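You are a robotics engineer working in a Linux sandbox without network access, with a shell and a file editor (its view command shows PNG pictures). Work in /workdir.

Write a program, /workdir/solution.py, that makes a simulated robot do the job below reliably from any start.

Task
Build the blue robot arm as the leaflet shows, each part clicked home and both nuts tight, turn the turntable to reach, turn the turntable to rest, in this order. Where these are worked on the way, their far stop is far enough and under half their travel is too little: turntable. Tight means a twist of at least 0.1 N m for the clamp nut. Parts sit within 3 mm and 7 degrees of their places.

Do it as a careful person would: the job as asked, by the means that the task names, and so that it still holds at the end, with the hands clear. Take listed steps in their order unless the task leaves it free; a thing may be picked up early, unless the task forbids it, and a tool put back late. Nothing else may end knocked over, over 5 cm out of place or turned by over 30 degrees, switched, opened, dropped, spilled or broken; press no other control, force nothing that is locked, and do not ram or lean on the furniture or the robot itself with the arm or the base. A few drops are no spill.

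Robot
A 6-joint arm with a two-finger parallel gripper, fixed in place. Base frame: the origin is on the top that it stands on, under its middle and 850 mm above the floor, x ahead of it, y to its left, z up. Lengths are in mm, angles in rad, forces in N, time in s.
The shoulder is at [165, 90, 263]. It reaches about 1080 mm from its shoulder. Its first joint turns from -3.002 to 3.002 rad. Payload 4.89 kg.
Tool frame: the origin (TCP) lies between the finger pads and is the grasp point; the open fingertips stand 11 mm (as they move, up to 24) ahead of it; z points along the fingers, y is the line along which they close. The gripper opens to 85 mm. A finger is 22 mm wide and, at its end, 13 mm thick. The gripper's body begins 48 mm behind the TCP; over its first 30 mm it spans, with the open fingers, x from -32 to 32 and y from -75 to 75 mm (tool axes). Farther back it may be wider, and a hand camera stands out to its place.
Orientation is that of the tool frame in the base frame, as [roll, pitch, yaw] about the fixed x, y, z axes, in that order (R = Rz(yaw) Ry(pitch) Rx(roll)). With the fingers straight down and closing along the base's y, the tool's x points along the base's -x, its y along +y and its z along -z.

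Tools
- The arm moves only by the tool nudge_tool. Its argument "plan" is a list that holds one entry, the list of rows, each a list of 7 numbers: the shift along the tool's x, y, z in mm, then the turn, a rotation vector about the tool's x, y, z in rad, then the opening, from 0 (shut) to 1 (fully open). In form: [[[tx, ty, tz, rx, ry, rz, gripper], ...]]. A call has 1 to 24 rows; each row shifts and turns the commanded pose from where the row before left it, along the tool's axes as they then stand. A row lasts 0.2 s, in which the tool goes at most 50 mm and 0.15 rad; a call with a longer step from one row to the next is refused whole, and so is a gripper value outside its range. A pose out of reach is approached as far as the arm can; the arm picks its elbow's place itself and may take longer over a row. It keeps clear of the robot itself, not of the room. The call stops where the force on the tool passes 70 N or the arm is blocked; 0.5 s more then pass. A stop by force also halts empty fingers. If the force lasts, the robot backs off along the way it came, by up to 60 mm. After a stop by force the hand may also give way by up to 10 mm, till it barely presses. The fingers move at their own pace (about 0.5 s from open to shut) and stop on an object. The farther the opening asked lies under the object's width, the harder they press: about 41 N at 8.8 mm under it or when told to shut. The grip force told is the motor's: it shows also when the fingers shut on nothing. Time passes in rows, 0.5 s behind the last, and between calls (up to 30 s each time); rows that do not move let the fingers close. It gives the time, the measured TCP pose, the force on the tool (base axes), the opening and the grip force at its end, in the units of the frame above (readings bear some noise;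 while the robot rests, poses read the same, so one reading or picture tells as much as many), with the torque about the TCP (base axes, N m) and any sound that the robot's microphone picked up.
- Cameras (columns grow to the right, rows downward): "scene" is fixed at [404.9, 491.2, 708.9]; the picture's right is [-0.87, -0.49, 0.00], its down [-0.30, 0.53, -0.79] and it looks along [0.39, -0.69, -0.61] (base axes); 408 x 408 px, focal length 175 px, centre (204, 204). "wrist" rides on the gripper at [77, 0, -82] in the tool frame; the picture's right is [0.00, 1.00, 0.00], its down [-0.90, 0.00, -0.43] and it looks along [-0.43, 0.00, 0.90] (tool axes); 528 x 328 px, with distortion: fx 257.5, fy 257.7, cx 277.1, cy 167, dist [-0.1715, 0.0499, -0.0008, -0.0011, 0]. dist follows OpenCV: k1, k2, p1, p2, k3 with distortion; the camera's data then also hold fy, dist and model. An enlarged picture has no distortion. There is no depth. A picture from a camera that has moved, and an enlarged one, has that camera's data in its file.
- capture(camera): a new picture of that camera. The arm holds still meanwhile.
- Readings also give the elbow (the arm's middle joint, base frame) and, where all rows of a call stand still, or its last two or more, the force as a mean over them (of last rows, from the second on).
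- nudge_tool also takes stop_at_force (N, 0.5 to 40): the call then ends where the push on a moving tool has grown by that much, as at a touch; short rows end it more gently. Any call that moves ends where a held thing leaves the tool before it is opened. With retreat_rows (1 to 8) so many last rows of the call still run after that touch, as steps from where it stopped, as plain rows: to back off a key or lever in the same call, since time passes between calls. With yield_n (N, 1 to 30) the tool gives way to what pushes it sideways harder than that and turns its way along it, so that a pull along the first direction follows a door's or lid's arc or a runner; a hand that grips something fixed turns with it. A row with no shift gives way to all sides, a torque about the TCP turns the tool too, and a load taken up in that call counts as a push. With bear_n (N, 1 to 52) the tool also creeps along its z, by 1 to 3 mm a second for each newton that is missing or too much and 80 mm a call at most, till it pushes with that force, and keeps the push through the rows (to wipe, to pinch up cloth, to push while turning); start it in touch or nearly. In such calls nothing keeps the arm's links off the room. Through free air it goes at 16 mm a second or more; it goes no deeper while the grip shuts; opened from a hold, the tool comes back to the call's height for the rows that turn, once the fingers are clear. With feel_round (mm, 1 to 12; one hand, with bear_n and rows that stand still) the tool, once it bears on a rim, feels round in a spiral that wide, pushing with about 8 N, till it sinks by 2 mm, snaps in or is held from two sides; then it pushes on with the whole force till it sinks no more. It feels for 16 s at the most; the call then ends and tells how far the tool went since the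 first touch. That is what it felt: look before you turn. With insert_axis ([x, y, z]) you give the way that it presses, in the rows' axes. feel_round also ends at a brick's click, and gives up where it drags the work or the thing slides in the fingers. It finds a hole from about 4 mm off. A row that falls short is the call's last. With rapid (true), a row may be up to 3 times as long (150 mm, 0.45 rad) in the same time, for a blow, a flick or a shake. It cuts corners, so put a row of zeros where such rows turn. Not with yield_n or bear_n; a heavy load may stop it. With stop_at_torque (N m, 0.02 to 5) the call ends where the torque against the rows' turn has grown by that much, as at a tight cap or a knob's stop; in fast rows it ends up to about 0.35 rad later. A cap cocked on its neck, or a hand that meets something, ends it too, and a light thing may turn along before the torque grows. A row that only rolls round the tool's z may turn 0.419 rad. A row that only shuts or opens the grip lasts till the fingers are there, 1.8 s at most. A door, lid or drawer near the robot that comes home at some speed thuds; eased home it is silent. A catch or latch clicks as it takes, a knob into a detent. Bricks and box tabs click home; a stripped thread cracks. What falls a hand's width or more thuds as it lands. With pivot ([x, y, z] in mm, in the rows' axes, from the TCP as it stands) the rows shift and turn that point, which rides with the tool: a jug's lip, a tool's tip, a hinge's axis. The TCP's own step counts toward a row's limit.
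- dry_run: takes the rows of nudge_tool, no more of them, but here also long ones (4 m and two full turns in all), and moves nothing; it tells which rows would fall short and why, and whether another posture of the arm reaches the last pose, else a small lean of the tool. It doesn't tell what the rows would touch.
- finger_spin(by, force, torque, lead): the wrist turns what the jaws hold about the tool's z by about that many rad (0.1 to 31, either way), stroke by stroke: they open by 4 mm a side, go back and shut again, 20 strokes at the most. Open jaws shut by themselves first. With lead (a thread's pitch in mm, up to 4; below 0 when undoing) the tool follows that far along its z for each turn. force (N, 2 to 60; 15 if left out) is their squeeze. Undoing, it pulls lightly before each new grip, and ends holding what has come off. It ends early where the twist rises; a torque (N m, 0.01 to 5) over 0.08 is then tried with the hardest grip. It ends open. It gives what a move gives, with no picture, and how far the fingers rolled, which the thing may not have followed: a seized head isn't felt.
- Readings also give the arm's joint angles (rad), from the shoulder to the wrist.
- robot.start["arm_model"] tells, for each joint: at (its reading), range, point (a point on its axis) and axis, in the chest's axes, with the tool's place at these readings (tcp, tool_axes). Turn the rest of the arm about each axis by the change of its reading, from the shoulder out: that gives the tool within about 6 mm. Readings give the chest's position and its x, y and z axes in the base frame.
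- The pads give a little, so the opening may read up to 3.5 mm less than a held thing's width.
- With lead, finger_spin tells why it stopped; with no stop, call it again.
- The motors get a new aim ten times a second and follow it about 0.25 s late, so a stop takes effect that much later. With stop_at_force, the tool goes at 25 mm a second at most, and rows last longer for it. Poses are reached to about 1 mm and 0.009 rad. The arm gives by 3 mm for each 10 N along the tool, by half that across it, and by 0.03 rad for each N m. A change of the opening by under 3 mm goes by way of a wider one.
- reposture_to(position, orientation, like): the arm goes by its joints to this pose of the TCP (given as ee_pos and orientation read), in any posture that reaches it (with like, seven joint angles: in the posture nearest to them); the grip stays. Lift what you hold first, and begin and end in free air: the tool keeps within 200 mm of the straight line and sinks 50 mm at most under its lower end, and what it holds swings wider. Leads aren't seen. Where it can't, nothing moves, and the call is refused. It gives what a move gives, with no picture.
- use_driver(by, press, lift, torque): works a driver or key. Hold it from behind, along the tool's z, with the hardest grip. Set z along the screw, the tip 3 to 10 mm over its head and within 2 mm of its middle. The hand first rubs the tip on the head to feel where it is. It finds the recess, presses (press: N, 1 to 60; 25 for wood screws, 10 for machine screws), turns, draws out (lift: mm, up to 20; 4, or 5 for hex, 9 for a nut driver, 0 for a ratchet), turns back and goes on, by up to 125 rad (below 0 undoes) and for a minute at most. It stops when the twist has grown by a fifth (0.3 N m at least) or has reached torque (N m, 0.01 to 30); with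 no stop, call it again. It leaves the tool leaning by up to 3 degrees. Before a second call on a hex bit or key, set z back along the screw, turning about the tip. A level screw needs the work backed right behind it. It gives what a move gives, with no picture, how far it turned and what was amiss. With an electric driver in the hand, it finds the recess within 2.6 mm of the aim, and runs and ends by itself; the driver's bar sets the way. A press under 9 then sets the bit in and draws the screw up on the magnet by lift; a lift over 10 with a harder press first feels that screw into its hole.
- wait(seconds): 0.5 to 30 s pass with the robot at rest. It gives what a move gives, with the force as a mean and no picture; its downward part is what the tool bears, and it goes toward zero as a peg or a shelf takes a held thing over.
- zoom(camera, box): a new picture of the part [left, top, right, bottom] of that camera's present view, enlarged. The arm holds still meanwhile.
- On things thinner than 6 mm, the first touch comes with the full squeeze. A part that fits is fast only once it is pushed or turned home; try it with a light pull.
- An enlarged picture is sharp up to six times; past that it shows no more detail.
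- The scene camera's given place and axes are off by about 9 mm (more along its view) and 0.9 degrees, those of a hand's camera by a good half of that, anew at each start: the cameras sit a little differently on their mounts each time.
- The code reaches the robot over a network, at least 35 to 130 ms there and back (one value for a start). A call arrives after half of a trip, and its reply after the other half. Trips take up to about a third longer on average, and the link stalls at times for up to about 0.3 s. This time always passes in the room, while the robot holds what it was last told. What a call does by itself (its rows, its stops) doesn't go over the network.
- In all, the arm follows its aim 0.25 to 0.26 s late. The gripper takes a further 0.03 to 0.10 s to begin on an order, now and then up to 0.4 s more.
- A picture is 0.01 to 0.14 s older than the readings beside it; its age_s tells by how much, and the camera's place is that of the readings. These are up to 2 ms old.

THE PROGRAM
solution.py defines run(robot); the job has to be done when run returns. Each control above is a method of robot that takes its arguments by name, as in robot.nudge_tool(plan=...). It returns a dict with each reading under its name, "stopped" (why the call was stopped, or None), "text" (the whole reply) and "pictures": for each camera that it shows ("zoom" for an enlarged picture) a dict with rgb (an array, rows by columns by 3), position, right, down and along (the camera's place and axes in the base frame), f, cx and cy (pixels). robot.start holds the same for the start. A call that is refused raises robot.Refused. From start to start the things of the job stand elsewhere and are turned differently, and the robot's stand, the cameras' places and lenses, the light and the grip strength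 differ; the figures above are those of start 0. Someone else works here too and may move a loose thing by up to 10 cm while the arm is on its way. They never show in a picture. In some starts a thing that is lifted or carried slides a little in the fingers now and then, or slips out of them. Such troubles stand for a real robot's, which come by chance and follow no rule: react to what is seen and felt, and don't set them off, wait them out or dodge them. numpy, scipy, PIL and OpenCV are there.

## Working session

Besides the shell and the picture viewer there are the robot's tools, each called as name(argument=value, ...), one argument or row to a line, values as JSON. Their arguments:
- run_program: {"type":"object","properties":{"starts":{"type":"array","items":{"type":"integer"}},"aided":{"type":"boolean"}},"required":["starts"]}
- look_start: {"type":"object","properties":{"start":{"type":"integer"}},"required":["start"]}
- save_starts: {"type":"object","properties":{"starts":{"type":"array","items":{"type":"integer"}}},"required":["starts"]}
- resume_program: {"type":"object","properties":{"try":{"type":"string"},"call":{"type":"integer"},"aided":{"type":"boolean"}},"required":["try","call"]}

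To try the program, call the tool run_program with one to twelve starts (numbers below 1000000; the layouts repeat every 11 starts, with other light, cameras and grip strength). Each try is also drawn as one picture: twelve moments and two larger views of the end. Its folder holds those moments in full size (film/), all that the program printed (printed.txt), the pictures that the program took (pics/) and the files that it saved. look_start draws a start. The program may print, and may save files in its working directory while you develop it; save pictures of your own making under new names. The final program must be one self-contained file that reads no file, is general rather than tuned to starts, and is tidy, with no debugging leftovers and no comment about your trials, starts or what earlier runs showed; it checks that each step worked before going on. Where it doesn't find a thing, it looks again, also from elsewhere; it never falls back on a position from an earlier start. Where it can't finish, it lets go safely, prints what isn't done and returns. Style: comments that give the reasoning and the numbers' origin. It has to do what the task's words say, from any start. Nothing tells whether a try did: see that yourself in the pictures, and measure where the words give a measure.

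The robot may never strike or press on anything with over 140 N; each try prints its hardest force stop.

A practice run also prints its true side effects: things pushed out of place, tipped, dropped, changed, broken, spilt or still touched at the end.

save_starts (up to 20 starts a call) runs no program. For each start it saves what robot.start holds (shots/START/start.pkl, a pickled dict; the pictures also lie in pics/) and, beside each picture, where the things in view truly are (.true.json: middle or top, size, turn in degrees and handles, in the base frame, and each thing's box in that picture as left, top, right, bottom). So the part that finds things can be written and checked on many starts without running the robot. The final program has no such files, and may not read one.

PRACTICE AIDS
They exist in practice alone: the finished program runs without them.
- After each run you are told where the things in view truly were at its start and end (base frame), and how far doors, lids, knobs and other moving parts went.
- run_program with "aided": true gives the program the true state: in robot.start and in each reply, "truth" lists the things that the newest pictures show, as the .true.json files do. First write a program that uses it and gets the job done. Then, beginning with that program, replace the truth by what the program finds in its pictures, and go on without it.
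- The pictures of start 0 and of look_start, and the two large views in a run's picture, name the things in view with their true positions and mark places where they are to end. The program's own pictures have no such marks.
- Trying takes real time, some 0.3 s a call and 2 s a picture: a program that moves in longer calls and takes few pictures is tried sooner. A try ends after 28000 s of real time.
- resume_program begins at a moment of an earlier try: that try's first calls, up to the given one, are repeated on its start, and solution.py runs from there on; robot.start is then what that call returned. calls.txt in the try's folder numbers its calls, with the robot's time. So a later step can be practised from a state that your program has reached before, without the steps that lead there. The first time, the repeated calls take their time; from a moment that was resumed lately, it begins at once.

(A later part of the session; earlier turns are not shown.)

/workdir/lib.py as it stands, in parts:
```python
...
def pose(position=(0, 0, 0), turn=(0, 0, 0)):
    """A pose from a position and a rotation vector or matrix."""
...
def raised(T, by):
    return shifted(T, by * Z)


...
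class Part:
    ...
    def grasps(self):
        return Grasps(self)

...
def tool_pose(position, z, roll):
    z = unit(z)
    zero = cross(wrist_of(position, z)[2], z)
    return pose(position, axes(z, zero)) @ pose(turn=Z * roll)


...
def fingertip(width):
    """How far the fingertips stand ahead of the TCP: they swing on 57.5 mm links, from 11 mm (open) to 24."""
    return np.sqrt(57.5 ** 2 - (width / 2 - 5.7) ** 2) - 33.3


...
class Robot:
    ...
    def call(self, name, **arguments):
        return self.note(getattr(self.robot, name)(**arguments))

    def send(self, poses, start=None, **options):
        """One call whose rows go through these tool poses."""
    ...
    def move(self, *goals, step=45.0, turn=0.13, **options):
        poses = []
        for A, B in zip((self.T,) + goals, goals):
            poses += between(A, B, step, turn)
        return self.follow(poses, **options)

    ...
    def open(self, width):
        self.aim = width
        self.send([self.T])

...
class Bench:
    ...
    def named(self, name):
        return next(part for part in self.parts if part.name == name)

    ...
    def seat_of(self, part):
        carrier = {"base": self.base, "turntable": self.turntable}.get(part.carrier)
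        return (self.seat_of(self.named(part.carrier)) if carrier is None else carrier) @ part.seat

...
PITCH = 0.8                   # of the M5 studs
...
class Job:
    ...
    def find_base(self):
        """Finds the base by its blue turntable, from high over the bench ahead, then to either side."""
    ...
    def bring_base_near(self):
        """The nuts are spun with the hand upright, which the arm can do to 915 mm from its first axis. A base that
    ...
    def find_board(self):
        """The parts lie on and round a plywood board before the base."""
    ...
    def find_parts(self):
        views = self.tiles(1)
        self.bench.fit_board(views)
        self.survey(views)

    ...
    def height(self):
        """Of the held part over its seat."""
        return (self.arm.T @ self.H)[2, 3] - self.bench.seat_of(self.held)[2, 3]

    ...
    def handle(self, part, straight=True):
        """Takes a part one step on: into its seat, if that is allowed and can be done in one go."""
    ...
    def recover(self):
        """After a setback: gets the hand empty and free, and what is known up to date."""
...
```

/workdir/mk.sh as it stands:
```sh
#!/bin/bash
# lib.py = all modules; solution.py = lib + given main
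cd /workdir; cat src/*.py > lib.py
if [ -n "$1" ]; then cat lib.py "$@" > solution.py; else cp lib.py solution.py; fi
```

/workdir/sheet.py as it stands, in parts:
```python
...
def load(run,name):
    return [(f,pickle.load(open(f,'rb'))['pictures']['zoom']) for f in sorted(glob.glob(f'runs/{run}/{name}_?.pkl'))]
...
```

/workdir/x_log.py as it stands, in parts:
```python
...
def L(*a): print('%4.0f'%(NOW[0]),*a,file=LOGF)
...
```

View /workdir/m.png

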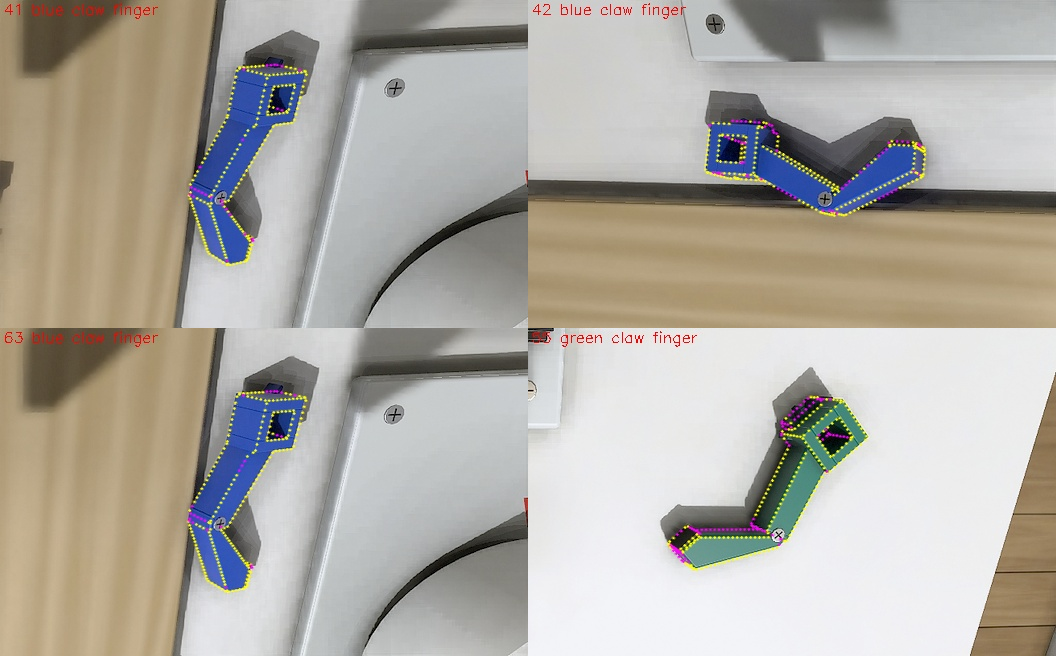

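```bash
cd /workdir && for s in 11 7 3; do echo S$s; sed -n '/ grip /,$p' runs/022_start$s/log.txt | grep -v "finger {\|nudge_" | sed "s/'wrist_force: [^']*', //; s/'joints allow[^]]*\][^,]*, //; s/\"joints allow[^\"]*\", //" | cut -c1-330; done
```

```text
S11
 183 grip 19.4
 250 TEXT ['mean force: [0.17, 0.0, -0.01]', 'ft_torque: [0.01, -0.01, 0.02]', 'width: 25.8', 'grasp_force: 0.1', 'fingers rolled: 21.293', 'strokes: 8'] roll 2.56
 262 TEXT ['ft_torque: [-0.01, -0.06, 0.0]', 'width: 17.0', 'grasp_force: 19.6', "joints allow a turn about the tool's z of: [2.967, -2.967]"] roll -0.00
 262 own 0.15 0.05 before -0.010 after 0.000 rolled 1.00
 264   wait 0.040
 302 TEXT ['mean force: [-0.1, -0.02, -0.06]', 'ft_torque: [-0.04, -0.01, -0.01]', 'width: 26.0', 'grasp_force: 0.1', 'fingers rolled: 10.001', 'strokes: 5'] roll 0.57
 334 TEXT ['mean force: [0.02, 0.13, 0.14]', 'ft_torque: [-0.01, -0.02, -0.03]', 'width: 26.0', 'grasp_force: 0.0', 'fingers rolled: 5.306', 'strokes: 5', 'stopped: the twist at the wrist rose to the torque asked for'] roll -0.31
 343 TEXT ['ft_torque: [-0.02, 0.04, 0.06]', 'width: 17.1', 'grasp_force: 19.4', "joints allow a turn about the tool's z of: [3.665, -2.443]"] roll -0.60
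 343 own 0.13 0.02 before 0.020 after 0.060 rolled 0.40
 344   wait 0.020
 354 TEXT ['ft_torque: [-0.05, -0.03, 0.06]', 'width: 16.4', 'grasp_force: 20.1', "joints allow a turn about the tool's z of: [2.967, -2.967]"] roll 0.00
 354 own 0.15 0.05 before 0.030 after 0.060 rolled 1.00
 355   wait 0.060
 366 TEXT ['ft_torque: [0.05, -0.02, -0.02]', 'width: 16.6', 'grasp_force: 20.4', "joints allow a turn about the tool's z of: [3.665, -2.443]"] roll -0.59
 366 own 0.2 0.02 before 0.010 after -0.020 rolled 0.40
 367   wait 0.010
 388 steps [(np.float64(-0.96), 0.04), (np.float64(-0.92), 0.05), (np.float64(-0.88), 0.07), (np.float64(-0.84), 0.04), (np.float64(-0.8), 0.01), (np.float64(-0.76), 0.04), (np.float64(-0.72), 0.02), (np.float64(-0.69), 0.03), (np.float64(-0.65), 0.04), (np.float64(-0.6), -0.03), (np.float64(-0.56), 0.0), (np.float64(-0.52), 0.0
 418 TEXT ['mean force: [-0.02, -0.05, -0.32]', 'ft_torque: [0.0, 0.0, -0.01]', 'width: 26.0', 'grasp_force: 0.1', 'fingers rolled: 3.997', 'strokes: 4'] roll 0.90
 431 TEXT ['mean force: [0.14, -0.04, 0.09]', 'ft_torque: [0.04, 0.05, 0.04]', 'width: 26.0', 'grasp_force: 0.1', 'fingers rolled: 0.524', 'strokes: 2', 'stopped: the twist at the wrist rose to the torque asked for'] roll 1.72
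 462 TEXT ['mean force: [-0.2, 0.15, -0.02]', 'ft_torque: [-0.03, 0.02, 0.0]', 'width: 26.0', 'grasp_force: 0.0', 'fingers rolled: 3.997', 'strokes: 4'] roll 2.67
 465   sits left clamp nut True 0.56 0.58 [-1.5  0.6 -0.3][ 2.2 -0.6 -1.2] ['o8']
 470 END rt 582 cpu 82
S7
 220 grip 29.9
 280 TEXT ['mean force: [0.09, 0.04, 0.14]', 'ft_torque: [-0.04, -0.02, 0.01]', 'width: 25.4', 'grasp_force: 0.0', 'fingers rolled: 18.151', 'strokes: 7'] roll 2.64
 292 TEXT ['ft_torque: [-0.03, 0.01, -0.01]', 'width: 16.4', 'grasp_force: 29.2', "joints allow a turn about the tool's z of: [2.967, -2.967]"] roll 0.00
 292 own 0.15 0.05 before 0.000 after -0.010 rolled 1.00
 294   wait -0.030
 330 TEXT ['mean force: [0.1, 0.07, 0.01]', 'ft_torque: [0.01, -0.01, 0.03]', 'width: 25.7', 'grasp_force: 0.0', 'fingers rolled: 10.001', 'strokes: 5'] roll 0.58
 373 TEXT ['mean force: [0.05, 0.2, 0.05]', 'ft_torque: [-0.01, 0.02, -0.01]', 'width: 25.7', 'grasp_force: 0.1', 'fingers rolled: 8.43', 'strokes: 6', 'stopped: the twist at the wrist rose to the torque asked for'] roll -0.04
 380 TEXT ['ft_torque: [0.03, 0.01, -0.03]', 'width: 17.1', 'grasp_force: 30.0', 'stopped in row 9: the torque grew by the amount asked; the commanded pose is now the measured one'] roll -0.85
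 380 own 0.13 0.02 before 0.020 after -0.030 rolled 0.15
 382   wait 0.040
 386 TEXT ['ft_torque: [-0.02, -0.01, -0.05]', 'width: 16.3', 'grasp_force: 29.5', 'stopped in row 3: the torque grew by the amount asked; the commanded pose is now the measured one'] roll -0.88
 386 own 0.15 0.05 before 0.010 after -0.050 rolled 0.12
 388   wait 0.020
 398 TEXT ['ft_torque: [0.01, 0.0, 0.07]', 'width: 16.9', 'grasp_force: 30.3', "joints allow a turn about the tool's z of: [3.665, -2.443]"] roll -0.60
 398 own 0.2 0.02 before -0.010 after 0.070 rolled 0.40
 400   wait 0.030
 419 steps [(np.float64(-0.96), 0.01), (np.float64(-0.92), -0.03), (np.float64(-0.88), 0.04), (np.float64(-0.84), 0.05), (np.float64(-0.8), 0.08), (np.float64(-0.76), 0.08), (np.float64(-0.72), 0.07), (np.float64(-0.68), 0.08), (np.float64(-0.64), 0.06), (np.float64(-0.6), 0.07), (np.float64(-0.56), 0.08), (np.float64(-0.52), 0.
 432 TEXT ['mean force: [-0.03, 0.02, 0.14]', 'ft_torque: [0.01, -0.02, 0.02]', 'width: 25.7', 'grasp_force: 0.1', 'fingers rolled: 0.035', 'strokes: 2', 'stopped: the twist at the wrist rose to the torque asked for'] roll -0.20
 443 TEXT ['mean force: [-0.02, 0.16, 0.04]', 'ft_torque: [0.01, 0.03, -0.02]', 'width: 25.7', 'grasp_force: 0.1', 'fingers rolled: 0.035', 'strokes: 2', 'stopped: the twist at the wrist rose to the torque asked for'] roll -0.16
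 454 TEXT ['mean force: [0.12, 0.0, 0.02]', 'ft_torque: [-0.03, 0.0, 0.01]', 'width: 25.7', 'grasp_force: 0.1', 'fingers rolled: 0.017', 'strokes: 2', 'stopped: the twist at the wrist rose to the torque asked for'] roll -0.15
 458   sits left clamp nut True 0.55 0.57 [-1.   0.5  0.2][ 1.8  2.3 -1.4] ['o10']
 461 END rt 616 cpu 135
S3
 196 grip 41.0
 265 TEXT ['mean force: [0.15, -0.11, 0.13]', 'ft_torque: [0.01, -0.02, 0.03]', 'width: 25.5', 'grasp_force: 0.1', 'fingers rolled: 21.468', 'strokes: 8'] roll 2.69
 278 TEXT ['ft_torque: [-0.03, 0.05, 0.0]', 'width: 16.6', 'grasp_force: 40.3', "joints allow a turn about the tool's z of: [2.967, -2.967]"] roll 0.01
 278 own 0.15 0.05 before 0.020 after 0.000 rolled 1.00
 279   wait -0.010
 317 TEXT ['mean force: [0.07, 0.15, -0.23]', 'ft_torque: [0.01, -0.02, -0.01]', 'width: 25.5', 'grasp_force: 0.2', 'fingers rolled: 10.001', 'strokes: 5'] roll 0.59
 349 TEXT ['mean force: [0.2, 0.28, 0.31]', 'ft_torque: [0.06, 0.02, 0.01]', 'width: 25.5', 'grasp_force: 0.0', 'fingers rolled: 5.323', 'strokes: 5', 'stopped: the twist at the wrist rose to the torque asked for'] roll -0.25
 356 TEXT ['ft_torque: [0.0, -0.07, -0.01]', 'width: 17.1', 'grasp_force: 40.9', 'stopped in row 9: the torque grew by the amount asked; the commanded pose is now the measured one'] roll -0.84
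 356 own 0.13 0.02 before 0.000 after -0.010 rolled 0.16
 358   wait -0.020
 362 TEXT ['ft_torque: [0.1, 0.03, 0.05]', 'width: 17.0', 'grasp_force: 41.5', 'stopped in row 2: the torque grew by the amount asked; the commanded pose is now the measured one'] roll -0.95
 362 own 0.15 0.05 before 0.050 after 0.050 rolled 0.06
 364   wait 0.040
 369 TEXT ['ft_torque: [-0.11, -0.01, -0.02]', 'width: 16.8', 'grasp_force: 41.0', 'stopped in row 7: the torque grew by the amount asked; the commanded pose is now the measured one'] roll -0.89
 369 own 0.2 0.02 before -0.030 after -0.020 rolled 0.11
 371   wait 0.010
 391 steps [(np.float64(-0.97), 0.11), (np.float64(-0.93), 0.07), (np.float64(-0.89), 0.1), (np.float64(-0.84), 0.12), (np.float64(-0.81), 0.18), (np.float64(-0.76), 0.1), (np.float64(-0.73), 0.17), (np.float64(-0.69), 0.25), (np.float64(-0.65), 0.15), (np.float64(-0.61), 0.12), (np.float64(-0.57), 0.2), (np.float64(-0.53), 0.17
 403 TEXT ['mean force: [-0.41, 0.09, 0.04]', 'ft_torque: [0.02, -0.01, -0.03]', 'width: 25.5', 'grasp_force: 0.1', 'fingers rolled: 0.0', 'strokes: 2', 'stopped: the twist at the wrist rose to the torque asked for'] roll -0.45
 414 TEXT ['mean force: [-0.32, 0.06, -0.02]', 'ft_torque: [0.02, -0.03, -0.02]', 'width: 25.5', 'grasp_force: 0.1', 'fingers rolled: 0.017', 'strokes: 2', 'stopped: the twist at the wrist rose to the torque asked for'] roll -0.43
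 426 TEXT ['mean force: [-0.32, 0.06, 0.0]', 'ft_torque: [-0.01, -0.03, 0.01]', 'width: 25.5', 'grasp_force: 0.1', 'fingers rolled: 0.035', 'strokes: 2', 'stopped: the twist at the wrist rose to the torque asked for'] roll -0.39
 430   sits left clamp nut True 0.24 0.61 [-1.8 -1.6 -1.1][1.3 1.7 0.8] ['o8']
 433 END rt 547 cpu 99
```

```bash
cd /workdir && python3 - <<'E'
import json,glob
f=sorted(glob.glob('shots/0/pics/*.true.json'))[-1]
d=json.load(open(f)); print({k:v for k,v in d.items() if k!='things'}); print([t for t in d['things'] if 'nut' in t['name']])
E
cat > x_nut.py <<'E'

def screw_on(self):
    arm = self.arm
    touched = not arm.move(raised(arm.T, 1.5 - self.height()), step=1.5, stop_at_force=3)
    part=self.held; L('grip',arm.robot.wait(seconds=.5)['grasp_force'])
    part.T, self.held = arm.T @ self.H, None
    seat=self.bench.seat_of(part)[:3,3]; low=seat+part.grasps.G[self.grip][2,3]*Z
    def tr(tag):
        r=arm.robot.capture(camera='wrist')
        L('  TRUE',tag,[{k:v for k,v in t.items() if k not in('box','size','name')} for t in r['truth'] if 'nut' in t['name'] and t['centre'][2]>60])
    def own(tq,step,n=20,**k):
        arm.aim=25; arm.move(tool_pose(low,-Z,-2),turn=.14); arm.open(0); T0=arm.T
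        r=arm.send([arm.T@pose(turn=Z*step*k) for k in range(1,n+1)],stop_at_torque=tq); s=arm.stopped
        arm.open(25); tr('own %.2f %.2f %s'%(tq,step,bool(s)))
    def top(F,tq,step,n=12):
        arm.aim=25; arm.move(tool_pose(low+14*Z,-Z,-2),turn=.14); arm.open(0)
        arm.move(raised(arm.T,-9),step=1.5,stop_at_force=3); z=arm.T[2,3]-fingertip(0)-seat[2]
        r=arm.send([arm.T]*2+[arm.T@pose(turn=Z*step*k) for k in range(1,n+1)],stop_at_torque=tq,bear_n=F); s=arm.stopped; f=arm.force
        arm.move(raised(arm.T,25),step=10); tr('top %d %.2f %.2f z%.1f %s %s'%(F,tq,step,z,s,f))
    for by in (31,12,12,12):
        r=arm.call("finger_spin", by=by, force=15, torque=.06, lead=PITCH)
        if 'stopped' in r['text']: break
    tr('0.06')
    own(.08,.02); own(.1,.02); own(.1,.05); own(.12,.02)
    if arm.robot.wait(seconds=.5)['time'] and WEAK():
        own(.3,.1,10); own(.3,.4,8); own(.3,.4,8)
        arm.call("finger_spin", by=6, force=60, torque=.2); tr('spin')
    else:
        own(.15,.02)
    top(20,.15,.05); top(30,.2,.05); top(40,.2,.05); top(50,.25,.05)
    own(.3,.05)
    return True
def WEAK(): return float([l for l in open('log.txt') if ' grip ' in l][0].split()[-1])<35
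Job.screw_on=screw_on
def do(self):
    self.find_base(); self.bring_base_near(); self.find_board(); self.find_parts()
    for n in ('clamp bar','left clamp nut'):
        p=self.bench.named(n)
        for k in range(3):
            if not p.seated:
                try: self.handle(p)
                except Setback: self.recover()
Job.do=do
Job.finish=lambda s:None
E
./mk.sh x_log.py x_nut.py
```

```text
{'time_s': 0.0}
[{'name': 'clamp nut', 'centre': [1074.0, -26.0, 7.0], 'size': [17.0, 17.0, 13.0], 'yaw': -64.0, 'tilt': 0, 'foot_top_z': [0.0, 13.0], 'box': [353, 311, 361, 318]}, {'name': 'clamp nut', 'centre': [541.0, 5.0, 15.0], 'size': [17.0, 17.0, 13.0], 'yaw': 59.0, 'tilt': 0, 'foot_top_z': [8.0, 21.0], 'box': [411, 137, 422, 147]}]
```

run_program(
  starts=[11,3],
  aided=true,
)

```text
start 11: the program ran to its end; ended at 466 s after 193 calls; force stops 0; side effects: none; picture: runs/023_start11/film.png
truly, at the start (base frame, mm): robot arm base middle [885.0, 205.0, 31.0], turned 0.0 degrees; clamp bar middle [700.0, 71.0, 12.0], turned -3.0 degrees; control board middle [996.0, 20.0, 10.0], turned -62.0 degrees; battery pack middle [919.0, -79.0, 19.0], turned 81.0 degrees; shoulder servo middle [604.0, 106.0, 24.0], turned -144.0 degrees; clamp nut middle [1074.0, -26.0, 7.0], turned -64.0 degrees; clamp nut middle [541.0, 5.0, 15.0], turned 59.0 degrees; upper arm middle [486.0, 73.0, 25.0], turned 153.0 degrees; elbow servo middle [601.0, -9.0, 26.0], turned -5.0 degrees; servo clip middle [467.0, -48.0, 17.0], turned 9.0 degrees; forearm middle [661.0, -100.0, 20.0], turned 179.0 degrees; claw plate middle [812.0, 56.0, 19.0], turned 3.0 degrees; claw servo middle [707.0, 113.0, 15.0], turned -156.0 degrees; claw finger middle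 [809.0, -78.0, 14.0], turned 131.0 degrees; claw finger middle [744.0, -17.0, 14.0], turned -4.0 degrees; turntable middle [869.0, 208.0, 68.0], turned to 0.0 degrees (shut 0.0, open 120.0)
truly, at the end (base frame, mm): robot arm base middle [884.0, 205.0, 31.0], turned 0.0 degrees; clamp bar middle [868.0, 221.0, 93.0], turned 0.0 degrees; control board middle [996.0, 20.0, 10.0], turned -62.0 degrees; battery pack middle [919.0, -79.0, 19.0], turned 81.0 degrees; shoulder servo middle [604.0, 106.0, 24.0], turned -144.0 degrees; clamp nut middle [834.0, 222.0, 104.0], turned 48.0 degrees; upper arm middle [486.0, 73.0, 25.0], turned 153.0 degrees; elbow servo middle [601.0, -9.0, 26.0], turned -5.0 degrees; servo clip middle [467.0, -48.0, 17.0], turned 9.0 degrees; forearm middle [661.0, -100.0, 20.0], turned 179.0 degrees; claw plate middle [812.0, 56.0, 19.0], turned 3.0 degrees; claw finger middle [809.0, -78.0, 14.0], turned 131.0 degrees; claw finger middle [744.0, -17.0, 14.0], turned -4.0 degrees; turntable middle [868.0, 209.0, 68.0], turned to 0.0 degrees (shut 0.0, open 120.0); robot arm leaflet middle [642.0, 400.0, 133.0], turned -4.0 degrees; plywood parts board middle [710.0, 5.0, 12.0], turned 0.0 degrees
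truly, parts that move: turntable turns from 0 (shut) to 120 (open) degrees: 0 at the start, 0 to 0.1 on the way, 0 at the end

start 3: the program ran to its end; ended at 414 s after 178 calls; force stops 0; side effects: none; picture: runs/023_start3/film.png
truly, at the start (base frame, mm): robot arm base middle [771.0, -481.0, 31.0], turned -45.0 degrees; clamp bar middle [552.0, -410.0, 11.0], turned 29.0 degrees; control board middle [594.0, -583.0, 18.0], turned 61.0 degrees; battery pack middle [566.0, -658.0, 19.0], turned 131.0 degrees; shoulder servo middle [476.0, -608.0, 25.0], turned 137.0 degrees; clamp nut middle [532.0, -507.0, 15.0], turned 121.0 degrees; clamp nut middle [285.0, -224.0, 7.0], turned -34.0 degrees; upper arm middle [352.0, -327.0, 25.0], turned -2.0 degrees; elbow servo middle [490.0, -347.0, 24.0], turned 173.0 degrees; servo clip middle [494.0, -472.0, 21.0], turned 35.0 degrees; forearm middle [372.0, -434.0, 28.0], turned 62.0 degrees; claw plate middle [835.0, -707.0, 11.0], turned 170.0 degrees; claw servo middle [614.0, -437.0, 15.0], turned -63.0 degrees; claw finger middle [734.0, -654.0, 6.0], turned -55.0 degrees; claw finger middle [664.0, -537.0, 14.0], turned 177.0 degrees; turntable middle [762.0, -467.0, 68.0], turned to 0.0 degrees (shut 0.0, open 120.0)
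truly, at the end (base frame, mm): robot arm base middle [771.0, -480.0, 31.0], turned -45.0 degrees; clamp bar middle [771.0, -458.0, 93.0], turned -45.0 degrees; control board middle [594.0, -583.0, 18.0], turned 61.0 degrees; battery pack middle [566.0, -658.0, 19.0], turned 131.0 degrees; shoulder servo middle [476.0, -608.0, 25.0], turned 137.0 degrees; clamp nut middle [747.0, -433.0, 104.0], turned 105.0 degrees; upper arm middle [352.0, -327.0, 25.0], turned -2.0 degrees; elbow servo middle [490.0, -347.0, 24.0], turned 173.0 degrees; servo clip middle [494.0, -472.0, 21.0], turned 35.0 degrees; forearm middle [372.0, -434.0, 28.0], turned 62.0 degrees; claw plate middle [835.0, -707.0, 11.0], turned 170.0 degrees; claw servo middle [614.0, -437.0, 15.0], turned -63.0 degrees; claw finger middle [734.0, -654.0, 6.0], turned -55.0 degrees; claw finger middle [664.0, -537.0, 14.0], turned 177.0 degrees; turntable middle [762.0, -467.0, 68.0], turned to 0.0 degrees (shut 0.0, open 120.0); robot arm leaflet middle [745.0, -152.0, 133.0], turned -49.0 degrees
truly, parts that move: turntable turns from 0 (shut) to 120 (open) degrees: 0 at the start, 0 to 0.2 on the way, 0 at the end
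```

```bash
cd /workdir && for s in 11 3; do echo S$s; sed -n '/ grip /,$p' runs/023_start$s/log.txt | grep -v "nudge_" | cut -c1-260; done
```

```text
S11
 185 grip 20.7
 246      finger {} [835.  221.2 128.1] F [-0.3  0.1  0. ] w25.9 ['fingers rolled: 18.151', 'strokes: 7']
 291      finger {} [834.9 220.9 125.5] F [-0.1  0.6  0.1] w25.9 ['fingers rolled: 12.008', 'strokes: 5']
 332      finger {} [834.6 221.4 124.3] F [ 0.1 -0.6  0.2] w25.9 ['fingers rolled: 7.487', 'strokes: 5', 'stopped: the twist at the wrist rose to the torque asked for']
 332   TRUE 0.06 [{'centre': [834.0, 221.0, 104.0], 'yaw': 64.0, 'tilt': 0, 'foot_top_z': [97.0, 110.0]}]
 342   TRUE own 0.08 0.02 True [{'centre': [834.0, 221.0, 104.0], 'yaw': 63.0, 'tilt': 0, 'foot_top_z': [97.0, 110.0]}]
 350   TRUE own 0.10 0.02 True [{'centre': [834.0, 221.0, 104.0], 'yaw': 62.0, 'tilt': 0, 'foot_top_z': [97.0, 110.0]}]
 356   TRUE own 0.10 0.05 True [{'centre': [835.0, 221.0, 104.0], 'yaw': 61.0, 'tilt': 0, 'foot_top_z': [97.0, 110.0]}]
 365   TRUE own 0.12 0.02 True [{'centre': [835.0, 221.0, 104.0], 'yaw': 59.0, 'tilt': 0, 'foot_top_z': [97.0, 110.0]}]
 372   TRUE own 0.30 0.10 False [{'centre': [835.0, 221.0, 104.0], 'yaw': 54.0, 'tilt': 0, 'foot_top_z': [97.0, 110.0]}]
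 378   TRUE own 0.30 0.40 False [{'centre': [834.0, 221.0, 104.0], 'yaw': 51.0, 'tilt': 0, 'foot_top_z': [97.0, 110.0]}]
 388   TRUE own 0.30 0.40 False [{'centre': [834.0, 221.0, 104.0], 'yaw': 51.0, 'tilt': 0, 'foot_top_z': [97.0, 110.0]}]
 419      finger {} [834.4 221.9 125.1] F [-0.6  0.2  0.5] w26.2 ['fingers rolled: 6.004', 'strokes: 3']
 419   TRUE spin [{'centre': [834.0, 222.0, 104.0], 'yaw': 49.0, 'tilt': 0, 'foot_top_z': [97.0, 110.0]}]
 432   TRUE top 20 0.15 0.05 z13.6 stopped in row 10: the torque grew by the amount asked; the commanded pose is now the measured one [-0.3 -1.   4. ] [{'centre': [834.0, 222.0, 104.0], 'yaw': 49.0, 'tilt': 0, 'foot_top_z': [97.0, 110.0]}]
 440   TRUE top 30 0.20 0.05 z13.5 stopped in row 8: the torque grew by the amount asked; the commanded pose is now the measured one [-0.8 -0.8  3.5] [{'centre': [834.0, 222.0, 104.0], 'yaw': 49.0, 'tilt': 0, 'foot_top_z': [97.0, 110.0]}]
 446   TRUE top 40 0.20 0.05 z13.2 stopped in row 5: the torque grew by the amount asked; the commanded pose is now the measured one [-2.3 -1.2  4.5] [{'centre': [834.0, 222.0, 104.0], 'yaw': 49.0, 'tilt': 0, 'foot_top_z': [97.0, 110.0]}]
 453   TRUE top 50 0.25 0.05 z13.5 stopped in row 5: the torque grew by the amount asked; the commanded pose is now the measured one [-1.8 -0.3  4.8] [{'centre': [834.0, 222.0, 104.0], 'yaw': 49.0, 'tilt': 0, 'foot_top_z': [97.0, 110.0]}]
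 462   TRUE own 0.30 0.05 False [{'centre': [834.0, 222.0, 104.0], 'yaw': 48.0, 'tilt': 0, 'foot_top_z': [97.0, 110.0]}]
 466   sits left clamp nut True 0.50 0.51 [-1.3 -0.   0.4][-1.7  1.9 -3.1] ['o8']
 466 END rt 531 cpu 82
S3
 190 grip 40.6
 260      finger {} [ 746.5 -433.6  129.2] F [-0.6 -0.8 -1. ] w25.7 ['fingers rolled: 21.468', 'strokes: 8']
 307      finger {} [ 746.  -433.6  127.6] F [-0.1 -0.7  0.3] w25.7 ['fingers rolled: 12.008', 'strokes: 5']
 338      finger {} [ 745.9 -433.2  126.5] F [-0.4  0.2  0.6] w25.7 ['fingers rolled: 4.154', 'strokes: 4', 'stopped: the twist at the wrist rose to the torque asked for']
 338   TRUE 0.06 [{'centre': [746.0, -434.0, 104.0], 'yaw': 136.0, 'tilt': 0, 'foot_top_z': [97.0, 110.0]}]
 343   TRUE own 0.08 0.02 True [{'centre': [746.0, -434.0, 104.0], 'yaw': 136.0, 'tilt': 0, 'foot_top_z': [97.0, 110.0]}]
 348   TRUE own 0.10 0.02 True [{'centre': [746.0, -433.0, 104.0], 'yaw': 133.0, 'tilt': 0, 'foot_top_z': [97.0, 110.0]}]
 352   TRUE own 0.10 0.05 True [{'centre': [746.0, -433.0, 104.0], 'yaw': 131.0, 'tilt': 0, 'foot_top_z': [97.0, 110.0]}]
 357   TRUE own 0.12 0.02 True [{'centre': [746.0, -433.0, 104.0], 'yaw': 130.0, 'tilt': 0, 'foot_top_z': [97.0, 110.0]}]
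 363   TRUE own 0.15 0.02 True [{'centre': [747.0, -433.0, 104.0], 'yaw': 125.0, 'tilt': 0, 'foot_top_z': [97.0, 110.0]}]
 373   TRUE top 20 0.15 0.05 z13.6 stopped in row 12: the torque grew by the amount asked; the commanded pose is now the measured one [-0.6 -0.6  3.3] [{'centre': [747.0, -433.0, 104.0], 'yaw': 125.0, 'tilt': 0, 'foot_top_z': [97.0, 110.0]}]
 383   TRUE top 30 0.20 0.05 z13.5 stopped in row 13: the torque grew by the amount asked; the commanded pose is now the measured one [-0.1 -0.5  3.8] [{'centre': [747.0, -433.0, 104.0], 'yaw': 124.0, 'tilt': 0, 'foot_top_z': [97.0, 110.0]}]
 390   TRUE top 40 0.20 0.05 z13.6 stopped in row 5: the torque grew by the amount asked; the commanded pose is now the measured one [-0.4 -0.5  4.4] [{'centre': [747.0, -433.0, 104.0], 'yaw': 124.0, 'tilt': 0, 'foot_top_z': [97.0, 110.0]}]
 398   TRUE top 50 0.25 0.05 z13.5 stopped in row 5: the torque grew by the amount asked; the commanded pose is now the measured one [-2.2  1.2  9.3] [{'centre': [747.0, -433.0, 104.0], 'yaw': 123.0, 'tilt': 0, 'foot_top_z': [97.0, 110.0]}]
 410   TRUE own 0.30 0.05 False [{'centre': [747.0, -433.0, 104.0], 'yaw': 105.0, 'tilt': 0, 'foot_top_z': [97.0, 110.0]}]
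 414   sits left clamp nut True 0.51 0.54 [-1.4  0.2  1. ][-1.2  2.   1. ] ['o8']
 414 END rt 498 cpu 103
```

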